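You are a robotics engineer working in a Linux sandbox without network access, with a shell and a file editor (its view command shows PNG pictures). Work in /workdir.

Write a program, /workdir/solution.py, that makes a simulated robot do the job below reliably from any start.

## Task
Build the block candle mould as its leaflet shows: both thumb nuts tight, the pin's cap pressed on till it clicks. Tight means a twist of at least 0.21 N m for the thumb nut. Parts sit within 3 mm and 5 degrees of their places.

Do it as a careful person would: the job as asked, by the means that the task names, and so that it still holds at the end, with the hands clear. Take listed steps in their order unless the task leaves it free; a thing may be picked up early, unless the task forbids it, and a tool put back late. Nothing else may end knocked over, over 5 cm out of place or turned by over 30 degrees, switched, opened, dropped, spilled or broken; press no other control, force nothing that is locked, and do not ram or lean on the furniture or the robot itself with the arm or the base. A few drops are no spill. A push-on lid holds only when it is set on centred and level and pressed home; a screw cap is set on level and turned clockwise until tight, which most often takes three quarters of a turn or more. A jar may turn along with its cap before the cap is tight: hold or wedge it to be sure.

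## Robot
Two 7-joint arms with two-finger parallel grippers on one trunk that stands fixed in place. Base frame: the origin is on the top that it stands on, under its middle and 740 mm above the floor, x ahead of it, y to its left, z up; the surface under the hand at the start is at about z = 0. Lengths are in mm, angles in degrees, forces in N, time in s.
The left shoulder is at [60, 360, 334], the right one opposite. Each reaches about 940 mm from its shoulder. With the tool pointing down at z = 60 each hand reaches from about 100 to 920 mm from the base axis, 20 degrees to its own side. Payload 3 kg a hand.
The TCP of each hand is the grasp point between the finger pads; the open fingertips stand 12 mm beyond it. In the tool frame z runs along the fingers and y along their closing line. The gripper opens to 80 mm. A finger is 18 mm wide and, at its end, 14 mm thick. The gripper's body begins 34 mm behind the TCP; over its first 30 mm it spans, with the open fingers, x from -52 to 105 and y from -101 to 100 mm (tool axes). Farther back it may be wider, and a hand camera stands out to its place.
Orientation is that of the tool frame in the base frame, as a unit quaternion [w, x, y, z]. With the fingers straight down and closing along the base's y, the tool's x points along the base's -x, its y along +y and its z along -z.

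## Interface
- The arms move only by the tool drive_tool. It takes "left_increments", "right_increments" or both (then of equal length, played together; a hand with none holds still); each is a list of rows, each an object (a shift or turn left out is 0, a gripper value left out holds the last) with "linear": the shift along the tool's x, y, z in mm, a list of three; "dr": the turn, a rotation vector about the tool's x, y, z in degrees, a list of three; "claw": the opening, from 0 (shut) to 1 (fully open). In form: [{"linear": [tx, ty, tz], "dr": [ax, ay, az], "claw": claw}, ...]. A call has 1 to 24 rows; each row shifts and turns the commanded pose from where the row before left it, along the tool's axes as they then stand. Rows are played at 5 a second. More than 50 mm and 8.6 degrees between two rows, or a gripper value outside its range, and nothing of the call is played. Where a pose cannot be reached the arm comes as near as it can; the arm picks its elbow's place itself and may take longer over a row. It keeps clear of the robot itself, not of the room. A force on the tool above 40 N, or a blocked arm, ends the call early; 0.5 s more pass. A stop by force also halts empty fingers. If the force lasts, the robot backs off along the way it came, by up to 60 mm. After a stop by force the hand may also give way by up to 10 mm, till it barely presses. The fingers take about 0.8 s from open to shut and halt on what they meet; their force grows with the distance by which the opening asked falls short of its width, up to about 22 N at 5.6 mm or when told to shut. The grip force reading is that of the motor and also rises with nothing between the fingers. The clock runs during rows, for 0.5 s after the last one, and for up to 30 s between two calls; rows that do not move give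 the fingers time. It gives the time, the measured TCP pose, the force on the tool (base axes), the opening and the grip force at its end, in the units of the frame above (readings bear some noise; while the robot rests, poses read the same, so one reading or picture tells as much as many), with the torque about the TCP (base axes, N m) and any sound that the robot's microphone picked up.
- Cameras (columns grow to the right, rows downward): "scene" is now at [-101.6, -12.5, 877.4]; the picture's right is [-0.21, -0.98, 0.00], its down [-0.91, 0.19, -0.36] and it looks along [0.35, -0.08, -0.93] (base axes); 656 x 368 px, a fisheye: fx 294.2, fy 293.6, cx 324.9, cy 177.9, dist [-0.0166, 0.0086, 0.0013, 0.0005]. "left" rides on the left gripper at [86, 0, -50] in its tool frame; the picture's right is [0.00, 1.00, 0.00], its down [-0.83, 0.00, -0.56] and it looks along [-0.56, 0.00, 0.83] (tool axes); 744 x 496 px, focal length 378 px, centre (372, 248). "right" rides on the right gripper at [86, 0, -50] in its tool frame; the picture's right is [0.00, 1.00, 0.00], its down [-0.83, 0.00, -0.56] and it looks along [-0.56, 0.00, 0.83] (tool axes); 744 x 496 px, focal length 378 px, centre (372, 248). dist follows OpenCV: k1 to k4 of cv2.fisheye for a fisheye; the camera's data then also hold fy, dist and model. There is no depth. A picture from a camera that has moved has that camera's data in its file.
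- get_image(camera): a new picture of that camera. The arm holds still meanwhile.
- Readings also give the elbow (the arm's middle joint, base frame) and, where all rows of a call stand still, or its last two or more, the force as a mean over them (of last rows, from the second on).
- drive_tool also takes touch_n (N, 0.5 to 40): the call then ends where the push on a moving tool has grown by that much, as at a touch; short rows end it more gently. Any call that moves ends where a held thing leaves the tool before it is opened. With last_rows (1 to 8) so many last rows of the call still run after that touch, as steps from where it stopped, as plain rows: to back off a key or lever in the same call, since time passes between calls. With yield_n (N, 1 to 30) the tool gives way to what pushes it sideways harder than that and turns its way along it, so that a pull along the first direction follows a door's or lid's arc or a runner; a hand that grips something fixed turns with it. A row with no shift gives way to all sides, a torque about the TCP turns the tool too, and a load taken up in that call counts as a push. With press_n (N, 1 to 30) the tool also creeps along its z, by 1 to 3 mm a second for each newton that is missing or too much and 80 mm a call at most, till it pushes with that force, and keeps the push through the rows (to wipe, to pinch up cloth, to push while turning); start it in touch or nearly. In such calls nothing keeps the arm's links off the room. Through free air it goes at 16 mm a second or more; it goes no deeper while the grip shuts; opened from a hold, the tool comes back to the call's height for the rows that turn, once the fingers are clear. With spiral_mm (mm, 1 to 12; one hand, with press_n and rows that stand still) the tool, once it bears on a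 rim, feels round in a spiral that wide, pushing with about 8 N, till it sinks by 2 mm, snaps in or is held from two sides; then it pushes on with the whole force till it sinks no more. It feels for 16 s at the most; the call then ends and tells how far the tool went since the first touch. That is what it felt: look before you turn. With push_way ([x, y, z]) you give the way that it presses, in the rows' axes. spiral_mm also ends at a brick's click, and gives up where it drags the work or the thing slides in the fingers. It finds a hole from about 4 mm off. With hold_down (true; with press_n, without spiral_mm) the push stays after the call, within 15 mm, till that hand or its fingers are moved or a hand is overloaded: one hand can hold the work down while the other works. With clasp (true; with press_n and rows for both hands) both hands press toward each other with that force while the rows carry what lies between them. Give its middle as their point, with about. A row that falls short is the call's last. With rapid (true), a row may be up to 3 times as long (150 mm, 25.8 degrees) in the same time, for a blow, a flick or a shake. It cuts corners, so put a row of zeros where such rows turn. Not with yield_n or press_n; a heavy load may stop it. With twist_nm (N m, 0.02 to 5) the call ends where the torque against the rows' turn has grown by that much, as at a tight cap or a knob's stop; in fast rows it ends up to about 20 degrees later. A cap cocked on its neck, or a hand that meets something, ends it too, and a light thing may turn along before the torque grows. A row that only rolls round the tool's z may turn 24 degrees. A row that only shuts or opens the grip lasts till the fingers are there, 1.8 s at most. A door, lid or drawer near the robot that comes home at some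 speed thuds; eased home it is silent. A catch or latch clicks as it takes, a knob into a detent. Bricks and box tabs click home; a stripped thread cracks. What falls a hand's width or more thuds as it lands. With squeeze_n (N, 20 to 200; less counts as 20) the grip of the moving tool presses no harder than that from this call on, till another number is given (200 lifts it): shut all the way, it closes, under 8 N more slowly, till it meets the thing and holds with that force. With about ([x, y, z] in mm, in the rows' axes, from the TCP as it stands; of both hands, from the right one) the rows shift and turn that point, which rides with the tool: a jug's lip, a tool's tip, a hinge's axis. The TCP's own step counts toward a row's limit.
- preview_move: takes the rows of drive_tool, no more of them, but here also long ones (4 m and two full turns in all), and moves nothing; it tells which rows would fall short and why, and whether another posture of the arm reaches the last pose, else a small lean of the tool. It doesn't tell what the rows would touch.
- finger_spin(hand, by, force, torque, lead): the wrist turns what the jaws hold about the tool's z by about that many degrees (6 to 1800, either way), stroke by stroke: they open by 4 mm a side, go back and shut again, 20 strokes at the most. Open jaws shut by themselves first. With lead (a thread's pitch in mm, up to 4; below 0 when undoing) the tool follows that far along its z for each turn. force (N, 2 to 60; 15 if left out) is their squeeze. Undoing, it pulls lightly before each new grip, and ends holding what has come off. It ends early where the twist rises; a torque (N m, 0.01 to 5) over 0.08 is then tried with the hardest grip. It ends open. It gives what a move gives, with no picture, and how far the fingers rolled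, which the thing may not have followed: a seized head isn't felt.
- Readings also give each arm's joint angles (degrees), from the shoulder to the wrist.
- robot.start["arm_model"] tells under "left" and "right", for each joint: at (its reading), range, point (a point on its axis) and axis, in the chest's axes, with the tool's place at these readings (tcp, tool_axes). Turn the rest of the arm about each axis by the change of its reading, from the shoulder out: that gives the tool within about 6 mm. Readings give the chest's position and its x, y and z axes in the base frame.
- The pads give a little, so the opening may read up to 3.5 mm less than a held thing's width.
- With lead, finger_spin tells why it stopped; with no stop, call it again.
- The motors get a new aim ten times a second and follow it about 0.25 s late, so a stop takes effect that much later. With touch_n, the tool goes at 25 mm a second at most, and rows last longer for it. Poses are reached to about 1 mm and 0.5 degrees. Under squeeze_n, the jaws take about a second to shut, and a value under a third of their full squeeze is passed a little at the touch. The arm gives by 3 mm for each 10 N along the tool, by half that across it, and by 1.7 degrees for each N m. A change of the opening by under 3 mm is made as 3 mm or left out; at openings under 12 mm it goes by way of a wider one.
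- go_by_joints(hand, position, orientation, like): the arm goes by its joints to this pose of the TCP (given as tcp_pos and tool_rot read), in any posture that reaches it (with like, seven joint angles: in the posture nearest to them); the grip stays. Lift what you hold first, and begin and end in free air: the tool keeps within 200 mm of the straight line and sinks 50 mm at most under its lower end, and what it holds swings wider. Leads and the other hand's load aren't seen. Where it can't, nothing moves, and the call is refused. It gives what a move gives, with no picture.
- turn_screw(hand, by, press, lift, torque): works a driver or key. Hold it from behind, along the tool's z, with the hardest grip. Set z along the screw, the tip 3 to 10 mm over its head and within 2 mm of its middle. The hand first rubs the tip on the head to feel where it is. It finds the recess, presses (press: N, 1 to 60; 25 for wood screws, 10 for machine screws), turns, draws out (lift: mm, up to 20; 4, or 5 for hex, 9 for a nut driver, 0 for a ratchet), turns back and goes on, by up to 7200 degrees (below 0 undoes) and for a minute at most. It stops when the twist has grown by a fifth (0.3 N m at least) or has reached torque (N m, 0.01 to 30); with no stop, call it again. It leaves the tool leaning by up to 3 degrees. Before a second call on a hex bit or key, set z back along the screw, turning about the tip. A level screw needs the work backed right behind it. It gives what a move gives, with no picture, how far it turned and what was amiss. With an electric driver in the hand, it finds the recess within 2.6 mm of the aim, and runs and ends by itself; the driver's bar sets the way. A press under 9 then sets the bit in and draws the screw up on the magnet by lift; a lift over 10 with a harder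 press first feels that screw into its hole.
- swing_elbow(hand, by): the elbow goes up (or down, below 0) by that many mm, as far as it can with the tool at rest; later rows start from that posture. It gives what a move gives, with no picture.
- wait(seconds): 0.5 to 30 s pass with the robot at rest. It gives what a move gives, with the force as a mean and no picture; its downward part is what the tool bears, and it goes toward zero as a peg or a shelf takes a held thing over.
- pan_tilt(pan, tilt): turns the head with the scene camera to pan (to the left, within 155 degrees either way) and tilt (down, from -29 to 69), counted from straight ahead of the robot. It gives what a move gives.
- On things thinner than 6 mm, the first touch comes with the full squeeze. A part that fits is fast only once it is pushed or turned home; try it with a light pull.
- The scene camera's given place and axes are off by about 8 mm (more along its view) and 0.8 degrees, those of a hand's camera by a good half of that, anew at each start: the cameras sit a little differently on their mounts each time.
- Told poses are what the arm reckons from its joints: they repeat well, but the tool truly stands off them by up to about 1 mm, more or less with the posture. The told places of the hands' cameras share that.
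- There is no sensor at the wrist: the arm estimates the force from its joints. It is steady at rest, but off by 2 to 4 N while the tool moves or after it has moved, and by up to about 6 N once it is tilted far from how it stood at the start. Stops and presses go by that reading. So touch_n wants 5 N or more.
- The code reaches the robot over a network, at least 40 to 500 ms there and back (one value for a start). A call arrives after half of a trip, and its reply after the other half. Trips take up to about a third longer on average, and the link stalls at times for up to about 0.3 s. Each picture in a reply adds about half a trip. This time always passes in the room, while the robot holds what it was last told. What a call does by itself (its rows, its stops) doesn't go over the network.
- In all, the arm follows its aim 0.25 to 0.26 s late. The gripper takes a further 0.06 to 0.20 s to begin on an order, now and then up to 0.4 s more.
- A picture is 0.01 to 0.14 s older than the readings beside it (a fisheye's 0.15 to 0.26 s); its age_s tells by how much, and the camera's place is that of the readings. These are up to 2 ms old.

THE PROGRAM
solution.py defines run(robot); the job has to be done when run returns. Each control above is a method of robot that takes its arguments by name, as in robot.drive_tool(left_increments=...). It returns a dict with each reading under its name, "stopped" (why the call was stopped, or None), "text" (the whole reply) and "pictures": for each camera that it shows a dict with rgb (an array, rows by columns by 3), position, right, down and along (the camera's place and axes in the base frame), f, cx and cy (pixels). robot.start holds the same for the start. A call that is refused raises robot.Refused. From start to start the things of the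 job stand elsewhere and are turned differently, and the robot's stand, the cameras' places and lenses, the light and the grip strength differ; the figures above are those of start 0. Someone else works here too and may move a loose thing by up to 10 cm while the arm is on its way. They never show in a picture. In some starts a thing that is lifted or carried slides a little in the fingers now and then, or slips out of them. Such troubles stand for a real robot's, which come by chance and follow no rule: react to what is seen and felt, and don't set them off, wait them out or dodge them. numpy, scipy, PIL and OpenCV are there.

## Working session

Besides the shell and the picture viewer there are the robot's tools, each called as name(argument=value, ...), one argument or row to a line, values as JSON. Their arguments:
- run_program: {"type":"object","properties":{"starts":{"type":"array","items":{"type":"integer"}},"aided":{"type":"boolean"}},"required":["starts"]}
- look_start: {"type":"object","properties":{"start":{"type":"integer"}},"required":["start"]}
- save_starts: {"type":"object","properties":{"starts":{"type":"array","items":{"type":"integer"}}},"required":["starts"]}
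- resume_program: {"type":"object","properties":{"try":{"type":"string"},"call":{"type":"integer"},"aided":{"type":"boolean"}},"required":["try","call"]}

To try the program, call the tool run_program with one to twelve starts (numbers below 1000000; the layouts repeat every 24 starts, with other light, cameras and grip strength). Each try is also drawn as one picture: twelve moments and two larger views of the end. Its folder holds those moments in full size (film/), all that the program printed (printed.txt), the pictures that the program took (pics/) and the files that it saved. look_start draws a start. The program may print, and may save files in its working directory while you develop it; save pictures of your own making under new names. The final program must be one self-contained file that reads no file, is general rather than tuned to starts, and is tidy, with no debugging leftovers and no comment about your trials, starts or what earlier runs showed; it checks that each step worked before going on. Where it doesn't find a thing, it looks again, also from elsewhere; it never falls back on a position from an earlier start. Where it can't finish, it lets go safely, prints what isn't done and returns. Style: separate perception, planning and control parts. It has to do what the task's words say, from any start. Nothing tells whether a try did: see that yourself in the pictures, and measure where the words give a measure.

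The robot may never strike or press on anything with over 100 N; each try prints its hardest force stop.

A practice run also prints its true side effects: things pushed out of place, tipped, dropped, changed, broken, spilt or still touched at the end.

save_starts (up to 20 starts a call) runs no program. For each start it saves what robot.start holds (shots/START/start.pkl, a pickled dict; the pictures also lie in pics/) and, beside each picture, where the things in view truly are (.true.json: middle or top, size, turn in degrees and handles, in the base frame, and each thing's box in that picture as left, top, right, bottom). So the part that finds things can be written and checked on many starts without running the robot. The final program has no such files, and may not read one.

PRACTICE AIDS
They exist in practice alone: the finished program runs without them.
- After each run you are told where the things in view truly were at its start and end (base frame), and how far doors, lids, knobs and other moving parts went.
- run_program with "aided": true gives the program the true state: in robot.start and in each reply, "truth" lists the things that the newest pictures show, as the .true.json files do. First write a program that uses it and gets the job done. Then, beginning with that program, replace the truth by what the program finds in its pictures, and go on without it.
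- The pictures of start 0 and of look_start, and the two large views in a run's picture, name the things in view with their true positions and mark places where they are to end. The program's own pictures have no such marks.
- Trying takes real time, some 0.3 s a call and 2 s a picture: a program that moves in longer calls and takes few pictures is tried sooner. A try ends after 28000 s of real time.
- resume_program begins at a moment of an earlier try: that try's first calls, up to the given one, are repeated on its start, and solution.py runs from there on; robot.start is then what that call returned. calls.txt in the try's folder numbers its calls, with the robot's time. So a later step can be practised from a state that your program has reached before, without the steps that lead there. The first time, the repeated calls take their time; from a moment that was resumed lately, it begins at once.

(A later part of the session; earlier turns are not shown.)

```bash
cd /workdir && cat src/60_control.py
```

```text
# ================================================================================================
# Control
# ================================================================================================

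class Link:
    """The connection to the robot. It keeps the latest readings and counts the clicks that were heard."""

    def __init__(self, robot):
        self.robot, self.readings, self.clicks = robot, robot.start, 0

    def call(self, name, **arguments):
        try:
            reply = getattr(self.robot, name)(**arguments)
        except self.robot.Refused as refusal:
            raise Refusal(f'{name} was refused: {refusal}') from None
        if 'clock' in reply:
            self.readings = reply
        sounds = ' '.join(line for line in reply['text'].splitlines() if line.startswith('heard'))
        self.clicks += 'snap' in sounds or 'click' in sounds
        return reply


def camera_pose(picture):
    pose = shift(*picture['position'])
    pose[:3, :3] = Rotation.from_matrix(np.c_[picture['right'], picture['down'], picture['along']]).as_matrix()
    return pose


def tool_pose(readings, side):
    pose = shift(*readings[f'{side}_tcp_pos'])
    pose[:3, :3] = Rotation.from_quat(np.roll(readings[f'{side}_tool_rot'], -1)).as_matrix()
    return pose


def rows_through(poses):
    """The rows that take the tool from the first pose through the others."""
    steps = [as_step(inverse(start) @ end) for start, end in zip(poses, poses[1:])]
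    return [{'linear': step[:3].tolist(), 'dr': step[3:].tolist()} for step in steps]


def claw(opening):
    return {'claw': float(np.clip(opening / 80, 0, 1))}


class Arm:
    """One arm with its gripper and its camera."""

    def __init__(self, link, side, model, told_mount):
        self.link, self.side, self.model = link, side, model
        self.told_mount, self.mount, self.calibrated = told_mount, told_mount, False
        self.grip = None

    def reading(self, name):
        return np.array(self.link.readings[f'{self.side}_{name}'], float)

    @property
    def tool(self):
        return tool_pose(self.link.readings, self.side)

    @property
    def opening(self):
        return float(self.reading('gripper_width'))

    def look(self):
        """A new picture. The tool's turn is taken from the camera's axes, which are told more finely."""
        if self.has_lost_part:
            raise Trouble(f'the fingers of the {self.side} hand have closed to {self.opening:.0f} mm')
        picture = self.link.call('get_image', camera=self.side)['pictures'][self.side]
        tool = camera_pose(picture) @ inverse(self.told_mount)
        tool[:3, 3] = self.reading('tcp_pos')
        view = View(picture, tool, self.mount, self.opening)
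        return view if self.grip is None else self.grip.watch(view)

    @property
    def has_lost_part(self):
        return self.grip is not None and abs(self.opening - self.grip.opening) > min(3, self.grip.opening / 2)

    @property
    def load(self):
        """Points on the part in the hand, in the tool's frame, or None."""
        return self.grip and carry(self.grip.pose, self.grip.thing.kind.shape.skin[::5])

    def play(self, rows, **options):
        return self.link.call('drive_tool', **{f'{self.side}_increments': rows}, **options)

    def drive(self, poses, **options):
        """Moves the tool through poses, one to a row. Gives why it was stopped, or None."""
        rows = rows_through([self.tool, *poses])
        for first in range(0, len(rows), 24):
            stopped = self.play(rows[first:first + 24], **options)['stopped']
            if stopped:
                return stopped
        return None

    def can_reach(self, poses):
        rows = rows_through([self.tool, *poses])
        return 'fall short' not in self.link.call('preview_move', **{f'{self.side}_increments': rows})['text']

    def glide(self, goal, pace=12.0, **options):
        """Moves the tool in a straight line through free air and lets it come to rest."""
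        for _ in range(2):
            stopped = self.drive([*between(self.tool, goal, pace, 5), goal], **options)
            arrived = is_near(self.tool, goal, 2, 1.5)
            if stopped and not (arrived and 'touch_n' in options):
                raise Trouble(f'the {self.side} hand was stopped: {stopped}')
            if arrived:
                return
        if not is_near(self.tool, goal, 4, 2.5):
            raise Shortfall(f'the {self.side} hand fell short of its aim')

    def approach(self, pose, points, within=0.35):
        """Comes down onto a pose, anew till some points of the tool's frame are plumb over their aims.

        The joints stick on short steps, so each correction is made on a way up and down again.
        """
        for _ in range(6):
            miss = np.linalg.norm((carry(self.tool, points) - carry(pose, points))[:, :2], axis=1).max()
            if miss <= within:
                break
            aim = self.tool @ nudge((1 if miss > 1 else 0.7) * as_step(inverse(self.tool) @ pose))
            self.drive([shift(z=height) @ aim for height in (3, 6, 4, 2, 0)])

    def lower(self, depth, pace=2.0, **options):
        """Moves the aim straight down, or up for a depth below 0. Gives why it was stopped, or None."""
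        return self.drive(between(self.tool, shift(z=-depth) @ self.tool, pace), **options)

    def sink(self, height, pace=2.0, **options):
        """Moves straight down to a height and eases off if it is held up. Gives how far above that it is."""
        stopped = self.lower(self.tool[2, 3] - height, pace, **options)
        short = self.tool[2, 3] - height
        if short > 1.5 and not stopped:
            self.lower(1 - short)
        return short

    def feel(self, reach, force):
        """Presses down and feels round in a spiral for a hole."""
        self.play([{}] * 2, press_n=force, spiral_mm=reach, push_way=(-self.tool[2, :3]).tolist())

    def press(self, height, force):
        """Presses down in short steps, no lower than a height, till something clicks, and eases off."""
        clicks, idle, aim = self.link.clicks, self.reading('wrist_force')[2], self.tool[2, 3]
        while self.link.clicks == clicks and self.reading('wrist_force')[2] - idle < force and aim > height - 25:
            aim -= 1.2
            if self.lower(1.2):
                return
            if self.tool[2, 3] < height:
                break
        self.lower(min(aim - self.tool[2, 3], 0), 4)

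    def haul(self, step):
        """Drags what the hand holds through a level step, rising so as not to bear down on it. Gives how far it went."""
        start, aim, idle = self.tool, self.tool[:3, 3], self.reading('wrist_force')[2]
        for _ in range(16):
            left = (step - (self.tool - start)[:3, 3]) * [1, 1, 0]
            if left @ unit(step) < 3:
                break
            move = 5 * unit(left) + UP * np.clip((self.reading('wrist_force')[2] - idle) / 5, -1, 1.5)
            stopped = self.drive(between(self.tool, shift(*move) @ self.tool, 2))
            aim = self.tool[:3, 3] if stopped else aim + move
        self.drive([shift(*self.tool[:3, 3] - aim) @ self.tool])
        return (self.tool - start)[:3, 3] * [1, 1, 0]

    def swing(self, posture):
        pose = self.model.frames(posture)[-1][0]
        quaternion = np.roll(Rotation.from_matrix(pose[:3, :3]).as_quat(), 1)
        reply = self.link.call('go_by_joints', hand=self.side, position=pose[:3, 3].tolist(),
                               orientation=quaternion.tolist(), like=posture.tolist())
        if reply['stopped']:
            raise Trouble(f'the {self.side} arm was stopped: {reply["stopped"]}')

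    def open(self, opening):
        self.play([claw(opening), {}])

    def shut(self):
        self.open(0)


class Wrench:
    """Turns a nut clockwise with the hardest grip, stroke by stroke, from the pose that the hand has."""

    def __init__(self, arm, axis, opening):
        self.arm, self.axis, self.start, self.opening = arm, axis, arm.tool, opening

    def stroke(self, **options):
        """Grips, turns, lets go and turns back. Gives whether a twist ended the turn."""
        arm, poses = self.arm, stroke_poses(self.axis, self.start)
        poses = [shift(z=-down) @ pose for down, pose in zip(np.linspace(0, 0.7, len(poses)), poses)]
        if not is_near(arm.tool, self.start, 1.8, 2):
            arm.glide(self.start)
        stopped = arm.play([claw(0), *rows_through(poses)], **options)['stopped']
        width, push = arm.opening, np.linalg.norm(arm.reading('wrist_force'))
        log('  stroke', options, stopped, width, round(push), round(yaw_of(self.start @ inverse(arm.tool))))
        if stopped:
            poses = [*stroke_poses(self.axis, self.start, yaw_of(self.start @ inverse(arm.tool)))[:-1], arm.tool]
        arm.play([claw(self.opening), *rows_through(poses[::-1])])
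        if push > 22 or abs(width - 26.5) > 3:
            raise Trouble(f'the grip on a nut was {width:.0f} mm wide and pushed with {push:.0f} N')
        return bool(stopped)

    def tighten(self, gap, twist):
        """Runs the nut down through a gap and draws it on till the fingers slip. Gives whether it took the twist."""
        for _ in range(int((gap - 0.6) / LEAD * 360 / STROKE)):
            self.stroke()
        felt = []
        while len(felt) < 20 and sum(felt[-4:]) < 3:
            felt.append(self.stroke(twist_nm=twist))
        for _ in range(3):
            self.stroke()
        return sum(felt[-4:]) >= 3


class Pilot:
    """Takes the arms through free air and along routes. One arm works while the other is parked."""

    def __init__(self, arms, planner):
        self.arms, self.planner, self.working, self.route = arms, planner, arms['right'], None

    def begin(self):
        for arm in self.arms.values():
            arm.glide(shift(-60, 0, max(400 - arm.tool[2, 3], 0)) @ arm.tool, pace=30)
        self.arms['left'].swing(PARKED['left'])

    def park(self):
        self.travel(self.working, PARKED[self.working.side])

    def travel(self, arm, posture):
        if self.working is not arm:
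            self.park()
            self.working = arm
        start = arm.reading('joint angles')
        way = self.planner.way(arm.side, start, posture, arm.load)
        if way is None:
            raise Refusal(f'there is no free way for the {arm.side} arm')
        for end in way:
            for stage in np.linspace(start, end, int(np.abs(end - start)[:6].max() / 70) + 2)[1:]:
                self.swing(arm, start, stage)
                start = stage

    def swing(self, arm, start, end, splits=2):
        """A swing by the joints. One that the robot refuses is made in halves."""
        try:
            arm.swing(end)
        except Refusal:
            if not splits:
                raise
            self.swing(arm, start, (start + end) / 2, splits - 1)
            self.swing(arm, (start + end) / 2, end, splits - 1)

    def enter(self, route):
        """Goes to a route's gate and has the robot check the way down from there and up again."""
        arm, way = self.arms[route.side], [route.above, route.lifted, route.work, *route.stroke[::-4][::-1]]
        try:
            self.travel(arm, route.posture)
            arm.play([{}])
            if not arm.can_reach([*way, *way[-2::-1], route.gate]):
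                raise Refusal(f'the {arm.side} arm would fall short on its way down')
        except Refusal:
            self.planner.refused.append(route)
            raise
        self.route = route

    def leave(self, until='gate'):
        """Goes straight up and then back along the route that was entered, if any."""
        arm, route = self.working, self.route
        if route is not None:
            stages = [(shift(z=route.lifted[2, 3] - arm.tool[2, 3]) @ arm.tool, 6), (route.above, 12)]
            for goal, pace in stages + [(route.gate, 20)] * (until == 'gate'):
                if goal is route.gate or arm.tool[2, 3] < goal[2, 3] - 3:
                    with contextlib.suppress(Shortfall):
                        arm.glide(goal, pace)
            if until == 'gate':
                self.route = None
```

```bash
cd /workdir && cat src/70_lookout.py
```

```text
# Points on the table for pictures from above, each with the yaw of the hand; the later rounds look from elsewhere.
OVERVIEWS = (((350, -430, 0), (350, -60, 0)), ((270, -560, -40), (260, -150, 30)), ((300, -330, 25), (380, -620, 0)))
# Yaws and pitches of the hand for pictures from near by.
SIDES = ((0, 34), (70, 12), (-70, 12), (0, 55), (0, 8), (140, 30), (70, 34), (-70, 34), (-120, 30))
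LOOSE = ((BASE, 1), (RACK, 1), (FRAME, 1), (BAR, 1), (PAD, 1), (NUT, 2), (CAP, 1))
UNCALIBRATED = (7, 7, 5, 1, 1, 2)  # how far off a camera may show a thing before its place on the hand is known


def slacks(thing):
    """How far off its place a thing may seem to stand if it was left alone, and how far if it was nudged."""
    yaw = np.degrees(0.3 / thing.kind.girth) if thing.kind.period else 0.01
    if thing.fallen:
        return np.array([0.8, 0.8, 0.8, 0.7, 0.7, yaw]), np.array([2, 2, 2, 2, 2, 3 * yaw])
    if thing.on is None:
        return np.array([1, 1, 0.8, 0.05, 0.05, yaw]), np.array([4, 4, 1.2, 0.1, 0.1, 10 * yaw])
    lean = 1.5 if thing.kind is PIN else 0.4
    return np.array([0.6, 0.6, 0.4, lean, lean, yaw]), np.array([1.5, 1.5, 2.5, 3, 3, 3 * yaw])


class Lookout:
    """Takes pictures and keeps the scene up to date."""

    def __init__(self, scene, planner, pilot):
        self.scene, self.planner, self.pilot = scene, planner, pilot

    def look_at(self, arm, target, distance, yaw, pitch):
        """A picture of a point from so far away, or None where the arm can't go there."""
        pose = shift(*target) @ turn(z=yaw) @ FINGERS_DOWN @ turn(y=pitch)
        pose = pose @ shift(*-carry(arm.told_mount, [0, 0, distance]))
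        clutter = self.scene.clutter()
        postures, strain = self.planner.stances(arm.side, pose, clutter)
        if not len(postures) or strain[0] > 4 or (arm.grip and clutter.distance(carry(pose, arm.load)).min() < 25):
            return None
        try:
            self.pilot.travel(arm, postures[0])
        except Refusal:
            return None
        arm.play([{}])
        return arm.look()

    def overview(self, places):
        views = [self.look_at(self.pilot.arms['right'], (x, y, 0), 600, yaw, 34) for x, y, yaw in places]
        return list(filter(None, views))

    def views_around(self, arm, target):
        """Pictures of a point from near by, from one side after another."""
        for yaw, pitch in SIDES:
            view = self.look_at(arm, target, 400, bearing(arm.model.shoulder, target) + yaw, pitch)
            if view:
                yield view

    def calibrate(self, arm, thing):
        """Finds where the arm's camera truly sits, from pictures of a large thing from many sides."""
        shape, blockers, views, poses = thing.kind.shape, self.scene.blockers(thing), [], []
        for view in self.views_around(arm, carry(thing.pose, [0, 0, 20])):
            seen = track([view], shape, thing.pose, UNCALIBRATED, blockers)
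            if seen.support > 0.6:
                views.append(view)
                poses.append(seen.pose)
        mount, scatter = true_mount(views, poses) if len(views) > 3 else (None, np.inf)
        log('calibrated', arm.side, len(views), round(scatter, 2), as_step(inverse(arm.told_mount) @ mount).round(2) if mount is not None else '')
        if scatter > 1:
            raise Trouble(f'the {arm.side} camera has too few pictures that agree on the {thing.kind.name}')
        arm.mount, arm.calibrated = mount, True
        for view in views:
            view.mount = arm.mount
        pose = track(views, shape, thing.pose, UNCALIBRATED, blockers).pose
        log('  at', as_step(pose).round(2))
        thing.put(levelled(pose, 0))

    def survey(self):
        """Calibrates the right camera and finds all the things of the job."""
        arm, views = self.pilot.arms['right'], []
        for places in OVERVIEWS:
            views += self.overview(places)
            if not arm.calibrated:
                seen = best_of(seen for view in views for seen in Table([view]).find(BASE, ()))
                if seen.support < 0.6:
                    continue
                self.scene.things = [Thing(BASE, seen.pose)]
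                try:
                    self.calibrate(arm, self.scene.things[0])
                except Trouble as trouble:
                    print(f'Trouble: {trouble}.')
                    self.scene.things, views = [], []
                    continue
                for view in views:
                    view.mount = arm.mount
            self.scene.table = Table(views)
            for kind, count in LOOSE:
                for _ in range(count - len(self.scene.all_of(kind))):
                    self.discover(kind)
            if not self.missing():
                self.note_surroundings()
                return
        raise Impasse(f'no picture shows the {" or the ".join(self.missing())}')

    def missing(self):
        return [kind.name for kind, count in LOOSE if len(self.scene.all_of(kind)) < count]

    def search(self, kind):
        """The pose of a thing that lies on the table clear of the known things, or None."""
        known, berth = Clutter(self.scene.placed), min(kind.shape.corners[:, :2].max() + 8, 25)
        seen = best_of(seen for seen in self.scene.table.find(kind, self.scene.blockers())
                       if known.distance(seen.pose[:3, 3] + 10 * UP) > berth)
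        log('search', kind.name, as_step(seen.pose).round(1), round(seen.support, 2))
        return levelled(seen.pose, kind.rest[2, 3]) if seen.support > 0.45 else None

    def discover(self, kind):
        pose = self.search(kind)
        if pose is not None:
            thing, views = Thing(kind, pose), self.scene.table.views
            self.scene.things.append(thing)
            for slot in rack_slots(thing) if kind is RACK else ():
                rivals = [other for other in rack_slots(thing) if np.allclose(other.place, slot.place)]
                if slot.kind is max(rivals, key=lambda other: paint_merit(views, other.kind, other.pose)[0]).kind:
                    self.scene.things.append(Thing(slot.kind, slot.place, thing))

    def note_surroundings(self):
        """Adds what the arms must keep clear of: the frame's rest, the leaflets and any other things."""
        scene, table = self.scene, self.scene.table
        frame, bar = scene.all_of(FRAME)[0].pose, scene.all_of(BAR)[0].pose
        side = np.sign(carry(inverse(frame), bar[:3, 3])[1])
        scene.things.append(Thing(REST, upright(*carry(frame, [0, 26 * side, 0])[:2], 0, yaw_of(frame))))
        back = table.covered[table.covered[:, 0] > 430]
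        back = back[table.room(back - [18, 0, 0]) > 0]
        for seen in table.find(LEAFLET, scene.blockers(), back, (-102, -78)):
            others = scene.all_of(LEAFLET)
            if len(others) < 2 and all(apart(seen.pose, other.pose) > 400 for other in others):
                scene.things.append(Thing(LEAFLET, seen.pose))
                log('leaflet', seen.pose[:3, 3].round(), round(yaw_of(seen.pose)), round(seen.support, 2))
        scene.strangers = table.strangers(scene.clutter())

    def follow(self, views, thing):
        """Corrects a thing's pose by some pictures. Gives whether they show it, or None if it is out of sight."""
        seen, moved = find_again(views, thing.kind.shape, thing.anchor, *slacks(thing), self.scene.blockers(thing))
        if seen.points < 20:
            return None
        if seen.support < (0.55 if thing.on is None else 0.4):
            return False
        if moved:
            log('  MOVED', thing.kind.name, as_step(inverse(thing.anchor) @ seen.pose))
            sunk = shift(z=thing.anchor[2, 3] - seen.pose[2, 3]) @ seen.pose
            thing.put(sunk if thing.on or thing.fallen else levelled(sunk, sunk[2, 3]), thing.on)
        thing.drift = inverse(thing.anchor) @ seen.pose
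        return True

    def confirm(self, views, *things):
        """Follows some things, each after what it stands on. The latest picture has to show them, too."""
        for thing in dict.fromkeys(other for thing in things for other in (thing.on, thing) if other):
            if self.follow(views, thing) is False or (len(views) > 1 and not self.shows(views[-1], thing)):
                thing.astray = True
                raise Trouble(f'the {thing.kind.name} is not seen where it should be')

    def shows(self, view, thing):
        blockers = self.scene.blockers(thing)
        seen = fit([view], thing.kind.shape, thing.pose, thing.pose, slacks(thing)[0], blockers, (2, 1.5))
        return seen.points < 20 or seen.support > 0.35

    def gauge(self, views, part, place, most):
        """How high a part stands over a place on its stud, from nothing up to the most."""
        seen = track(views, part.kind.shape, shift(z=most / 2) @ place, np.array([0.4, 0.4, most / 3, 0.1, 0.1, 0.01]),
                     self.scene.blockers(part))
        if seen.support < 0.4:
            part.astray = True
            raise Trouble(f'the {part.kind.name} is not seen on its stud')
        part.put(seen.pose, part.on)
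        log('  gauge', round(seen.pose[2, 3] - place[2, 3], 2))
        return seen.pose[2, 3] - place[2, 3]

    def look_round(self, seats):
        """Looks at the whole table again, and from near by for each thing that is astray."""
        scene, views = self.scene, self.overview(OVERVIEWS[0])
        if views:
            scene.table = Table(views)
            for thing in scene.things:
                if thing.on is None and thing.kind not in (LEAFLET, REST) and not thing.astray:
                    thing.astray = self.follow(views, thing) is False
        for thing in scene.things:
            if thing.astray:
                self.hunt(thing, seats)

    def likely_places(self, thing):
        """A thing's last place, a place where the pictures from above show its like, and places all round."""
        yield thing.middle[:2]
        pose = None if thing.kind in RACKED else self.search(thing.kind)
        if pose is not None:
            yield pose[:2, 3]
        yield from thing.middle[:2] + ring(190, 6)

    def hunt(self, thing, seats):
        """Looks for a thing from near by, at one place after another. Checks on its neighbours, too."""
        for place in self.likely_places(thing):
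            middle = np.r_[np.clip(place, [130, -680], [480, 280]), 0]
            views = list(itertools.islice(self.views_around(self.pilot.arms['right'], middle), 4))
            if len(views) > 1 and self.seek(views, thing, middle, seats):
                for other in self.scene.placed:
                    if other.on and apart(other.pose, thing.pose) < 150 and self.follow(views, other) is False:
                        other.astray = True
                        self.seek(views, other, np.r_[other.middle[:2], 0], seats)
                        other.astray = False
                return
        raise Impasse(f'no picture shows the {thing.kind.name} any more')

    def seek(self, views, thing, middle, seats):
        """Finds a thing in some pictures: at its last place, in a seat or slot, or lying anyhow near a point."""
        scene, kind, blockers = self.scene, thing.kind, self.scene.blockers()
        load = [(part.kind.shape, part.place) for part in scene.things if part.on is thing]
        shape = kind.shape.joined(load) if load else kind.shape
        homes = [thing] + [Thing(kind, shift(z=height) @ seat.place, seat.on)
                           for seat in scene.vacant(kind) + scene.vacant(kind, seats)
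                           if apart(seat.pose, shift(*middle)) < 180 for height in np.arange(0, seat.depth, 8)]

        def judged(sightings):
            return [(credit(views, kind, seen), on) for seen, on in sightings if not scene.is_taken(kind, seen.pose)]

        found = judged((track(views, shape, home.anchor, slacks(home)[1], blockers), home.on) for home in homes)
        if all(seen.support < 0.7 for seen, _ in found):
            ground = Ground(middle, scene.blockers(*scene.all_of(LEAFLET)))
            found += judged((seen, None) for seen in ground.find(views, kind, shape, yaw_of(thing.pose), blockers))
        seen, on = max(found, key=lambda pair: pair[0].support + 0.05 * bool(pair[1]), default=(best_of([]), None))
        log('  SEEK', kind.name, as_step(seen.pose).round(1), round(seen.support, 2), on and on.kind.name, sorted(round(float(pair[0].support), 2) for pair in found)[-4:])
        if seen.support < (0.5 if on else 0.56):
            return False
        pose = seen.pose
        if on is None and tilt_of(pose) < 3:
            pose = levelled(pose, pose[2, 3] * (pose[2, 3] > 2.5))
        print(f'The {kind.name} is {apart(pose, thing.pose):.0f} mm from its last place, tilted by {tilt_of(pose):.0f} degrees.')
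        thing.put(pose, on)
        thing.astray = False
        return True
```

```bash
cd /workdir && cat src/80_job.py; cat dev/mk.py dev/harness.py dev/m_flip.py dev/m_all.py dev/m_short.py
```

```text
# ================================================================================================
# The job
# ================================================================================================

TIGHT = 0.21  # N m
PATIENCE = 9.0  # the effort after which a step is given up; each try counts 0.3, and its trouble more
GRIP_PUSH = 23.0  # the hardest push on the cap through the grip; the fingers slip on it beyond that


class Builder:
    """Goes through the leaflet's steps, checks each, and tries again where one did not work."""

    def __init__(self, robot, start):
        self.link, self.scene, self.arms = Link(robot), Scene(), {}
        for side in ARM_COSTS:
            model = ArmModel(start['arm_model'][side], np.array(start['chest position']))
            told_mount = inverse(tool_pose(start, side)) @ camera_pose(start['pictures'][side])
            self.arms[side] = Arm(self.link, side, model, told_mount)
        self.planner = Planner(self.scene, {side: arm.model for side, arm in self.arms.items()})
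        self.pilot = Pilot(self.arms, self.planner)
        self.lookout = Lookout(self.scene, self.planner, self.pilot)
        self.seats, self.effort, self.upset = [], Counter(), False

    @property
    def grip(self):
        return next((arm.grip for arm in self.arms.values() if arm.grip), None)

    def build(self):
        if not self.seats:
            self.pilot.begin()
            self.lookout.survey()
            self.seats = leaflet_steps(*self.scene.all_of(BASE))
            checkpoint(self, 'survey')
        for chore in (self.make_room, self.clear_the_way) * (not self.seats[0].part):
            while not self.attempt(chore):
                pass
        while due := [seat for seat in self.seats if not seat.done and not self.can_wait(seat)]:
            self.attempt(self.advance, due[0])
            checkpoint(self, due[0])

    def can_wait(self, seat):
        """Whether a nut has been tried so often that the rest of the job is better done without it."""
        return seat.kind is NUT and self.effort[self.advance, seat] > PATIENCE

    def attempt(self, action, *arguments):
        """Makes one try at something, or else the look round that trouble has called for. Gives whether it is done.

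        A way that the robot refused is just planned anew.
        """
        task = action, *arguments
        if self.effort[task] > PATIENCE:
            raise Impasse('one step has failed too often')
        try:
            if self.upset:
                self.recover()
                return False
            self.effort[task] += 0.3
            action(*arguments)
            return True
        except Trouble as trouble:
            print(f'Trouble: {trouble}.')
            if isinstance(trouble, Shortfall) and self.pilot.route:
                self.planner.refused.append(self.pilot.route)
            self.effort[task] += trouble.weight or 0.3 * self.upset
            self.upset |= not isinstance(trouble, Refusal)
            return False

    def recover(self):
        """Takes the hand clear, finds whatever has moved or fallen, and notes which seats have lost their parts."""
        self.withdraw()
        self.lookout.look_round(self.seats)
        for seat in self.seats:
            if seat.part and seat.misfit(seat.part) > 2:
                print(f'The {seat.kind.name} is no longer in its place.')
                seat.part, seat.fast = None, False
        self.upset = False

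    def withdraw(self):
        for arm in self.arms.values():
            if arm.has_lost_part:
                thing, arm.grip = arm.grip.thing, None
                print(f'The {thing.kind.name} is no longer in the fingers.')
                thing.put(upright(*arm.tool[:2, 3]))
                thing.astray = True
                self.scene.things.append(thing)
        self.pilot.leave()

    def wind_up(self):
        """Sets down what is still in a hand, parks the arms, and tells what isn't done."""
        for step in (self.withdraw, self.put_away, self.withdraw, self.pilot.park):
            try:
                step()
            except Trouble as trouble:
                print(f'Trouble: {trouble}.')
        undone = [f'the {seat.kind.name} is not {"fast" if seat.part else "in its place"}'
                  for seat in self.seats if not seat.done] if self.seats else ['nothing is built']
        print(f'Not done: {", ".join(undone)}.' if undone else 'The mould is built.')

    def clear_the_way(self):
        """Moves the small parts that the mould would shut in, or that lie too near the robot for their last move."""
        for kind in (NUT, CAP):
            seats = [seat for seat in self.seats if seat.kind is kind]
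            filled = self.seats[:self.seats.index(seats[0])]
            for thing in [self.grip.thing] if self.grip else self.scene.all_of(kind):
                if thing.kind is kind and (self.grip or not self.planner.direct(thing, seats, None, filled)):
                    move = self.planner.relay(thing, seats, self.grip, filled)
                    if move:
                        self.carry_out(move)

    def advance(self, seat):
        """Does the next thing toward having a part in a seat, and fast."""
        if self.grip and (seat.part or self.grip.thing.kind is not seat.kind):
            self.put_away()
        elif seat.part:
            (self.tighten if seat.kind is NUT else self.push_home)(seat)
        elif not self.accept(seat):
            move = self.next_move(seat)
            if move is None:
                raise NoWay(f'neither arm has a way to take the {seat.kind.name} to its place')
            self.carry_out(move)
            self.accept(seat)

    def spare(self, kind):
        return [thing for thing in self.scene.all_of(kind) if all(thing is not seat.part for seat in self.seats)]

    def accept(self, seat):
        """Counts a seat as filled if the pictures have shown a part well in it."""
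        for thing in self.spare(seat.kind):
            if seat.misfit(thing) <= 1:
                seat.part, thing.place, thing.on = thing, inverse(seat.on.pose) @ thing.anchor, seat.on
        return seat.part is not None

    def next_move(self, seat):
        """Of the parts for a seat, one that is in the hand goes first, and then one that is out of place."""
        if self.grip:
            return self.planner.move([self.grip.thing], [seat], self.grip)
        spare = self.spare(seat.kind)
        strays = [thing for thing in spare if thing.fallen or apart(thing.pose, seat.pose) < 30]
        return self.planner.move(strays, [seat]) or self.planner.move([t for t in spare if t not in strays], [seat])

    def put_away(self):
        """Sets down the part in the hand, if there is one."""
        if self.grip:
            thing, planner = self.grip.thing, self.planner
            move = (planner.direct(thing, planner.free_spots(thing), self.grip)
                    or planner.direct(thing, planner.bare_spots(thing), self.grip) or planner.tip_over(thing, self.grip))
            if move is None:
                raise NoWay(f'there is no place to set the {thing.kind.name} down')
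            self.carry_out(move)

    def carry_out(self, move):
        log('MOVE', move.thing.kind.name, move.bring.side, 'at', move.hold.pose[:3, 3], 'lean', round(tilt_of(move.hold.pose @ FINGERS_DOWN)),
            'drop', move.drop, 'cost', round(move.cost, 1), 'to', move.seat.pose[:3, 3], move.seat.on and move.seat.on.kind.name)
        arm = self.ready(move.bring.side)
        if not arm.grip:
            self.fetch(arm, move)
            if arm.grip.hold is not move.hold:
                return self.carry_out(self.planner.move([move.thing], [move.seat], arm.grip) or move)
        self.pilot.enter(move.bring)
        if move.seat.on:
            self.fit_in(arm, move)
        else:
            self.set_down(arm, move)
        self.let_go(arm, move)

    def ready(self, side):
        """An arm, with its camera calibrated on the nearer of the large things."""
        arm = self.arms[side]
        if not arm.calibrated:
            large = self.scene.all_of(BASE) + self.scene.all_of(RACK)
            self.lookout.calibrate(arm, min(large, key=lambda thing: apart(thing.pose, shift(*arm.model.shoulder))))
        return arm

    def come_down(self, arm, route, thing):
        """Takes the open hand down a route to a thing, and follows the thing in pictures on the way."""
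        planned, views = inverse(thing.pose), []
        for pose in (route.above, route.lifted, route.work):
            views.append(arm.look())
            self.lookout.confirm(views, thing)
            aim = shift(*(thing.pose @ planned @ pose)[:3, 3] - pose[:3, 3]) @ pose
            if thing.kind.period:
                aim = turned_like(aim, yaw_of(thing.pose @ planned))
            if pose is route.work:
                arm.glide(aim, pace=4, touch_n=9)
            else:
                arm.glide(aim)
        return views

    def fetch(self, arm, move):
        thing = move.thing
        arm.open(opening_for(move.hold, True))
        self.pilot.enter(move.fetch)
        self.come_down(arm, move.fetch, thing)
        arm.shut()
        log('  gripped', arm.opening)
        if abs(arm.opening - move.hold.width + 1.3) > 2.8:
            width = arm.opening
            arm.open(opening_for(move.hold, True))
            raise Trouble(f'the fingers closed to {width:.0f} mm on the {thing.kind.name}')
        arm.grip = Grip(arm.side, thing, move.hold, inverse(arm.tool) @ thing.pose, arm.opening)
        self.scene.things.remove(thing)
        self.pilot.leave()
        arm.look()

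    def hover(self, arm, move):
        """Brings a part over its seat by sight. Gives the tool's pose with the part in the seat."""
        seat, route, views, aside = move.seat, move.bring, [arm.look()], []
        marks = [seat.on, *(guide.part for guide in seat.guides)]

        def home():
            pose = arm.grip.pose
            if not seat.kind.period:
                pose = pose @ turn(z=yaw_of(inverse(route.work @ pose) @ seat.pose @ move.twin))
            return seat.mouth @ move.twin @ inverse(pose)

        self.lookout.confirm(views, *marks)
        if marks[-1].kind is PIN:  # the part hides the pin's tip, so the hand looks past it from both sides
            arm.glide(route.above)
            for step in (28, -28):
                arm.drive([*between(arm.tool, route.above @ shift(y=step), 10), route.above @ shift(y=step)])
                aside.append(arm.look())
        for height in (None, seat.depth + 15, seat.depth + 6):
            arm.glide(route.above if height is None else shift(z=height) @ home(), pace=12 if height is None else 6)
            views = [*views[-2:], arm.look()]
            self.lookout.confirm([*aside, *views], *marks)
        return home()

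    def fit_in(self, arm, move):
        """Leads a part into its seat, feeling for the way in if it is held up, and down to its place."""
        seat, home, clicks = move.seat, self.hover(arm, move), self.link.clicks
        corners, level = seat.kind.shape.corners, home[2, 3]
        foot = carry(arm.grip.pose @ inverse(move.twin), corners[corners[:, 2] < 4.5] * bool(seat.kind.period))
        arm.glide(shift(z=seat.depth + 1.5) @ home, pace=2)
        arm.approach(shift(z=seat.depth + 1.5) @ home, foot)
        self.probe(arm, level + max(seat.depth - 4.5, -0.5), 3.5 if seat.kind is CAP else 2.5, home)
        if seat.kind is BAR:  # it has taken the pin's tip, and now goes over the studs
            over_studs = seat.pose @ inverse(seat.mouth) @ home
            arm.drive(between(arm.tool, shift(z=arm.tool[2, 3] - level) @ over_studs, 1))
            self.probe(arm, level + seat.depth - 10.5, 2.5, home)
        for force in (7, 12):
            arm.sink(level + (move.drop or -3), 3, touch_n=force)
            left = arm.tool[2, 3] - level - move.drop
            log('  down', round(left, 1))
            if left <= (3.5 if seat.kind is CAP else 2):
                break
        else:
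            raise Trouble(f'the {seat.kind.name} stopped {left:.0f} mm above its place')
        if seat.kind is CAP:
            if self.link.clicks == clicks:
                arm.press(level - 2.5, GRIP_PUSH)
            seat.fast = self.link.clicks > clicks

    @staticmethod
    def probe(arm, height, reach, home):
        """Takes a part through the mouth of its seat, and feels round for it if the part is held up."""
        short = arm.sink(height)
        log('  probe short', round(short, 1))
        if short > 1.8:
            arm.feel(reach, 8)
            log('  SPIRAL', as_step(inverse(home) @ arm.tool))
            if arm.tool[2, 3] - height > 2.5:
                raise Trouble(f'the {arm.grip.thing.kind.name} is held up at the mouth of its place')

    def set_down(self, arm, move):
        route = move.bring
        arm.glide(route.above)
        arm.glide(route.lifted)
        arm.sink(route.work[2, 3] - 1, 3, touch_n=7)

    def let_go(self, arm, move):
        thing, seat = move.thing, move.seat
        arm.open(opening_for(move.hold, False))
        arm.grip = None
        thing.put(seat.mouth, seat.on)
        self.scene.things.append(thing)
        if seat.tilt is not None:  # it comes to rest by itself
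            thing.astray = True
            self.pilot.leave()
            return self.lookout.hunt(thing, self.seats)
        self.look_back(arm, thing)
        log('  sits', as_step(inverse(seat.pose) @ thing.pose))

    def look_back(self, arm, thing):
        """Takes the hand away, and checks from two heights how a thing was left."""
        try:
            self.pilot.leave('above')
            views = [arm.look()]
            self.pilot.leave()
            self.lookout.confirm([arm.look(), *views], thing)
        except Trouble:
            thing.astray = True
            raise

    def reach(self, part, access):
        """Takes a hand to a part that stays on its ground. Gives the arm, its opening and its latest pictures."""
        if access is None:
            raise NoWay(f'neither arm has room to work on the {part.kind.name}')
        hold, route = access
        log('ACCESS', route.side, round(tilt_of(hold.pose @ FINGERS_DOWN)), round(route.cost, 1))
        arm, opening = self.ready(route.side), opening_for(hold, False) if hold.width else 0
        arm.open(opening)
        self.pilot.enter(route)
        return arm, opening, self.come_down(arm, route, part.on or part)

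    def make_room(self):
        """Slides the empty base a little way out, where it stands too near the robot to be built on."""
        base = self.seats[0].on
        for step in self.planner.elbow_room(base)[:24:3]:
            access = self.planner.access(base, base.pose, BASE.holds, lambda at: between(at, shift(*step) @ at, 10))
            if access:
                return self.slide(base, step, access)

    def slide(self, base, step, access):
        arm, opening, _ = self.reach(base, access)
        arm.shut()
        log('  gripped', arm.opening, step)
        base.put(shift(*arm.haul(step)) @ base.pose)
        arm.open(opening)
        self.look_back(arm, base)

    def tighten(self, seat):
        """Screws down a nut that sits on its stud, and checks its twist and its height."""
        access = self.planner.access(seat.part, shift(z=-THREAD) @ seat.pose, NUT.holds,
                                     lambda work: stroke_poses(seat.pose, work)[1:])
        arm, opening, views = self.reach(seat.part, access)
        gap = self.lookout.gauge(views, seat.part, shift(z=-THREAD) @ seat.pose, THREAD)
        felt = Wrench(arm, seat.pose, opening).tighten(gap, TIGHT + 0.04)
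        self.pilot.leave('above')
        gap = self.lookout.gauge([arm.look()], seat.part, shift(z=-THREAD) @ seat.pose, THREAD)
        self.pilot.leave()
        if gap > 2 or not felt:
            raise Trouble(f'a nut stands {gap:.1f} mm over the bar and {"took" if felt else "did not take"} its twist')
        seat.fast = True

    def push_home(self, seat):
        """Presses with the shut fingers on a cap that sits on the pin, till it clicks."""
        clicks = self.link.clicks
        arm, _, _ = self.reach(seat.part, self.planner.access(seat.part, seat.part.pose, CAP_PUSHES))
        level = arm.tool[2, 3] - 4
        arm.sink(level - 1)
        arm.press(level - 4, 36)
        self.pilot.leave()
        seat.fast = self.link.clicks > clicks
        if not seat.fast:
            raise Trouble('the cap did not click')


def run(robot):
    builder = Builder(robot, robot.start)
    try:
        builder.build()
    except (Impasse, Trouble) as reason:
        print(f'Giving up: {reason}.')
    builder.wind_up()
"""mk.py main_file [run_dir checkpoint_tag] : builds a dev solution.py"""
import sys,glob,pickle,base64,zlib
src=''.join(open(f).read() for f in sorted(glob.glob('/workdir/src/*.py')))
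res,call='',0
if len(sys.argv)>2:
    raw=open(f'{sys.argv[2]}/cp_{sys.argv[3]}.pkl','rb').read(); res=base64.b64encode(zlib.compress(raw)).decode(); call=pickle.loads(raw)['call']; print('resume',sys.argv[2].split('/')[-1],'call',call)
open('/workdir/solution.py','w').write(src+f'\n\nRESUME={res!r}\nRESUME_CALL={call}\n'+open('/workdir/dev/harness.py').read()+open(sys.argv[1]).read())


# ---- dev harness ----
import pickle, base64, time, traceback, builtins, zlib
np.set_printoptions(linewidth=200, suppress=True, precision=2)
_LOG = open('log.txt', 'w'); _EV = []; _N = [RESUME_CALL]
KINDS = {k.name: k for k in (BASE, RACK, REST, LEAFLET, PAD, PIN, POST, FLUTED_WALL, SMOOTH_WALL, FRAME, BAR, NUT, CAP)}
def log(*a):
    builtins.print(*a, file=_LOG, flush=True)
def print(*a):
    log('##', *a); builtins.print(*a)
_call = Link.call
class DevStop(Exception): pass
_T0 = time.time(); DEV_LIMIT = 7000
def _logged(self, name, **kw):
    if time.time() - _T0 > DEV_LIMIT: raise DevStop('dev time limit')
    try:
        r = _call(self, name, **kw)
    except Trouble as t:
        log('REFUSED', name, kw, t); raise
    _N[0] += 1
    side = kw.get('hand') or kw.get('camera') or ('left' if 'left_increments' in kw else 'right')
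    if 'clock' in r:
        rows = kw.get(side + '_increments', [])
        opts = {k: v for k, v in kw.items() if 'increments' not in k and k not in ('position', 'orientation', 'like', 'hand')}
        T = tool_pose(r, side); tilt = as_step(T @ FINGERS_DOWN)
        log(_N[0], f"{r['clock']:.0f}s", name[:5], side[0], len(rows), opts or '', 'p', np.array(r[side + '_tcp_pos']), 'z', T[:2, 2].round(3), 'F', np.array(r[side + '_wrist_force']), 'M', np.array(r[side + '_ft_torque']),
            'w', r[side + '_gripper_width'], np.round(r[side + '_joint angles']).astype(int) if len(rows) > 6 or name[0] == 'g' else '', r['stopped'] or '', ' | '.join(l for l in r['text'].split('\n') if not l.startswith(('left_', 'right_', 'clock', 'chest', 'head', 'truth', 'left joints', 'right joints')))[:400])
    elif name == 'get_image':
        log(_N[0], 'image', side)
    else:
        log(_N[0], name, r['text'][:200])
    _TRUTH.extend((_N[0], t) for t in r.get('truth', []))
    return r
_TRUTH = []
Link.call = _logged
_init = View.__init__
def _numbered(v, *a):
    _init(v, *a); v.number = _N[0]
    cv2.imwrite(f'v{v.number}.png', v.rgb[:, :, ::-1].astype(np.uint8))
View.__init__ = _numbered
_track = track
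def track(views, shape, pose, slack, blockers, pivot=None):
    seen = _track(views, shape, pose, slack, blockers, pivot)
    name = next((k.name for k in KINDS.values() if k.shape is shape), '?')
    log('   track', len(_EV), name, [v.number for v in views], 'd', as_step(inverse(pose) @ seen.pose).round(2), 'z', round(seen.pose[2, 3], 1), 'sup', round(seen.support, 2), seen.points)
    _EV.append(dict(name=name, views=[(v.number, (v.focal, *(v.centre + 0.5)), v.tool, v.mount, v.opening) for v in views], prior=pose, slack=slack, pivot=pivot, pose=seen.pose, support=seen.support, blockers=list(blockers), fronts=[v.in_front for v in views]))
    return seen
def checkpoint(b, tag):
    things = b.scene.things
    if b.grip or b.pilot.route or b.upset: return
    if isinstance(tag, Seat):
        if not tag.part: return
        tag = ('t' if tag.fast else '') + str(b.seats.index(tag))
    st = dict(things=[(t.kind.name, t.place, None if t.on is None else things.index(t.on)) for t in things],
              arms={s: (a.mount, a.calibrated) for s, a in b.arms.items()}, working=b.pilot.working.side, start=b._start, call=_N[0],
              room=b.scene.table._room.astype(np.uint8), strangers=b.scene.strangers.astype(np.int16),
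              seats=[(things.index(s.part) if s.part else None, s.fast) for s in b.seats])
    pickle.dump(st, open(f'cp_{tag}.pkl', 'wb')); log('=== checkpoint', tag, 'call', _N[0])
def run(robot):
    st = pickle.loads(zlib.decompress(base64.b64decode(RESUME))) if RESUME else None
    start = st['start'] if st else {k: v for k, v in robot.start.items()}
    b = Builder(robot, start)
    b._start = {k: v for k, v in start.items() if k not in ('pictures', 'truth')}
    b._start['pictures'] = {c: {k: v for k, v in p.items() if k != 'rgb'} for c, p in start['pictures'].items()}
    t0 = time.process_time()
    try:
        if st:
            if 'clock' not in robot.start: b.link.call('wait', seconds=0.5)
            b.scene.things = [Thing(KINDS[n], p) for n, p, _ in st['things']]
            for t, (_, _, on) in zip(b.scene.things, st['things']): t.on = None if on is None else b.scene.things[on]
            for s, (m, c) in st['arms'].items(): b.arms[s].mount, b.arms[s].calibrated = m, c
            b.pilot.working = b.arms[st['working']]
            b.scene.table = Table.__new__(Table); b.scene.table._room = st['room'].astype(float)
            b.scene.strangers = st.get('strangers', b.scene.strangers).astype(float)
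            base = b.scene.all_of(BASE)[0]; b.seats = leaflet_steps(base)
            for seat, (k, tight) in zip(b.seats, st.get('seats', [])): seat.part, seat.fast = None if k is None else b.scene.things[k], tight
            if 'seats' not in st:
                for seat in b.seats: seat.part = next((t for t in b.scene.all_of(seat.kind) if t.on is base and apart(t.pose, seat.pose) < 8), None)
            for seat in b.seats:
                if seat.part and seat.kind is PIN: seat.part.put(seat.pose, base)
        try:
            dev_main(b, st)
        except (Impasse, Trouble) as reason:
            print(f'Giving up: {reason}.')
        b.wind_up()
    except Exception:
        log(traceback.format_exc()); print(traceback.format_exc()[-400:])
    finally:
        pickle.dump(dict(ev=_EV, truth=_TRUTH), open('events.pkl', 'wb')); log('cpu', time.process_time() - t0)
BASES={0: (145, -137), 1: (382, -413), 2: (385, -112), 3: (359, -105), 4: (322, -411), 5: (320, -207), 6: (367, -115), 7: (260, -130), 8: (279, -117), 9: (401, -111), 10: (364, -397), 11: (319, -158), 12: (387, -308), 13: (191, -74), 14: (304, -81), 15: (326, -393), 16: (309, -168), 17: (295, -106), 18: (255, -106), 19: (349, -123), 20: (308, -413), 21: (349, -392), 22: (178, -53), 23: (329, -36)}
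def do_survey(b):
    if not b.seats:
        b.pilot.begin(); b.lookout.survey(); b.seats = leaflet_steps(*b.scene.all_of(BASE)); checkpoint(b, 'survey')
    at = b.scene.all_of(BASE)[0].pose[:2, 3]
    return min(BASES, key=lambda s: np.linalg.norm(at - BASES[s]))
_tipped = tipped
def tipped(kind, hold, tilt):
    if tilt != 180: return _tipped(kind, hold, tilt)
    poses = [FINGERS_DOWN @ turn(y=pitch) @ inverse(hold.pose) for pitch in range(-40, 71, 2)]
    for pose in sorted(poses, key=lambda pose: abs(tilt_of(pose) - tilt)):
        if abs(tilt_of(pose) - tilt) > 32: break
        for height in (0, 5):
            low = shift(*-carry(pose, [0, 0, kind.height / 2])[:2], height - carry(pose, kind.shape.skin)[:, 2].min())
            if hand_is_clear(np.zeros((0, 3)), [low @ pose @ hold.pose], opening_for(hold, False)): return [low @ pose]
    return []
def tip_to(b, thing, goal):
    spots = {tuple(s.pose[:3, 3]) for s in b.planner.bare_spots(thing)[:: 2 if thing.kind is PAD else 1][:3]}
    seats = [Seat(thing.kind, upright(*spot, yaw), 0, tilt=goal) for spot in spots for yaw in range(0, 360, 45)]
    t = time.process_time(); move = b.planner.direct(thing, seats, b.grip); log('plan', goal, round(time.process_time() - t))
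    if move is None: raise NoWay('no tip')
    log('TIP', goal, round(tilt_of(move.twin)))
    b.carry_out(move)
def dev_main(b, st):
    L = do_survey(b)
    if L in (15, 18):
        for chore in (b.make_room, b.clear_the_way):
            while not b.attempt(chore): pass
        while not b.seats[0].done: b.attempt(b.advance, b.seats[0])
        return
    kind = {8: NUT, 13: PAD, 6: CAP}[L]
    thing = max(b.scene.all_of(kind), key=lambda t: t.pose[0, 3])
    for goal in (90, 180, 90, 0):
        for k in range(5):
            if not b.upset and not b.grip and abs(tilt_of(thing.pose) - goal) < 10: break
            b.attempt(tip_to, b, thing, goal)
def dev_main(b, st):
    b.build()
def _short(self, gap, twist):
    self.stroke(); return True
Wrench.tighten = _short
_gauge = Lookout.gauge
def _g(self, *a):
    _gauge(self, *a); return 0
Lookout.gauge = _g
def dev_main(b, st):
    b.build()
```

```bash
cd /workdir && cat runs/039_start13/printed.txt | tail -30; grep -n "TIP\|MOVE\|gripped\|SEEK\|##\|SLID" runs/039_start13/log.txt | cut -c1-250; ls runs/039_start13 | head -80
```

```text
The pad is 7 mm from its last place, tilted by 90 degrees.
Trouble: the right arm was stopped: stopped (right hand): the held thing left the tool; the commanded pose is now the measured one.
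The pad is no longer in the fingers.
The pad is 190 mm from its last place, tilted by 95 degrees.
Trouble: no tip.
Trouble: no tip.
Trouble: no tip.
Trouble: no tip.
Trouble: no tip.
Not done: the pad is not in its place, the pin is not in its place, the post is not in its place, the post is not in its place, the post is not in its place, the post is not in its place, the fluted wall is not in its place, the fluted wall is not in its place, the smooth wall is not in its place, the smooth wall is not in its place, the frame is not in its place, the bar is not in its place, the nut is not in its place, the nut is not in its place, the cap is not in its place.
61:TIP 90 85
62:MOVE pad right at [15.   -0.   19.42] lean 15 drop 0 cost 3.1 to [380.   0.   0.] None
78:  gripped 44.1
114:  SEEK pad [380.8   6.9  22.4  90.4  -0.4   0.7] 0.9 None [0.34, 0.39, 0.64, 0.9]
115:## The pad is 7 mm from its last place, tilted by 90 degrees.
119:TIP 180 162
120:MOVE pad right at [0.   6.81 7.65] lean 136 drop 0 cost 3.7 to [ 500. -340.    0.] None
135:  gripped 44.5
142:  SLID [-4.01 -0.    0.83 -0.05 -4.76  0.03]
143:MOVE pad right at [ 0.   10.44  9.41] lean 141 drop 0 cost 3.1 to [ 500. -340.    0.] None
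145:## Trouble: the right arm was stopped: stopped (right hand): the held thing left the tool; the commanded pose is now the measured one.
146:## The pad is no longer in the fingers.
176:  SEEK pad [ 508.  -340.1    0.2   -0.     0.    -0.3] 0.01 None [0.01]
191:  SEEK pad [ 506.7 -340.     0.1    0.     0.    -6.5] 0.01 None [0.01]
207:  SEEK pad [ 512.4 -149.1   27.9    4.4  -94.5   -0.5] 0.73 None [0.01, 0.29, 0.73]
208:## The pad is 190 mm from its last place, tilted by 95 degrees.
210:## Trouble: no tip.
228:## Trouble: no tip.
247:## Trouble: no tip.
264:## Trouble: no tip.
281:## Trouble: no tip.
283:## Not done: the pad is not in its place, the pin is not in its place, the post is not in its place, the post is not in its place, the post is not in its place, the post is not in its place, the fluted wall is not in its place, the fluted wall is
calls.txt
cp_survey.pkl
events.pkl
film
film.png
log.txt
pics
printed.txt
solution.py
v100.png
v103.png
v106.png
v109.png
v112.png
v115.png
v118.png
v12.png
v121.png
v124.png
v127.png
v130.png
v133.png
v136.png
v140.png
v143.png
v146.png
v149.png
v15.png
v152.png
v155.png
v158.png
v161.png
v18.png
v21.png
v25.png
v29.png
v32.png
v35.png
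v38.png
v44.png
v46.png
v48.png
v54.png
v6.png
v69.png
v72.png
v75.png
v78.png
v83.png
v85.png
v87.png
v9.png
v93.png
v97.png
```

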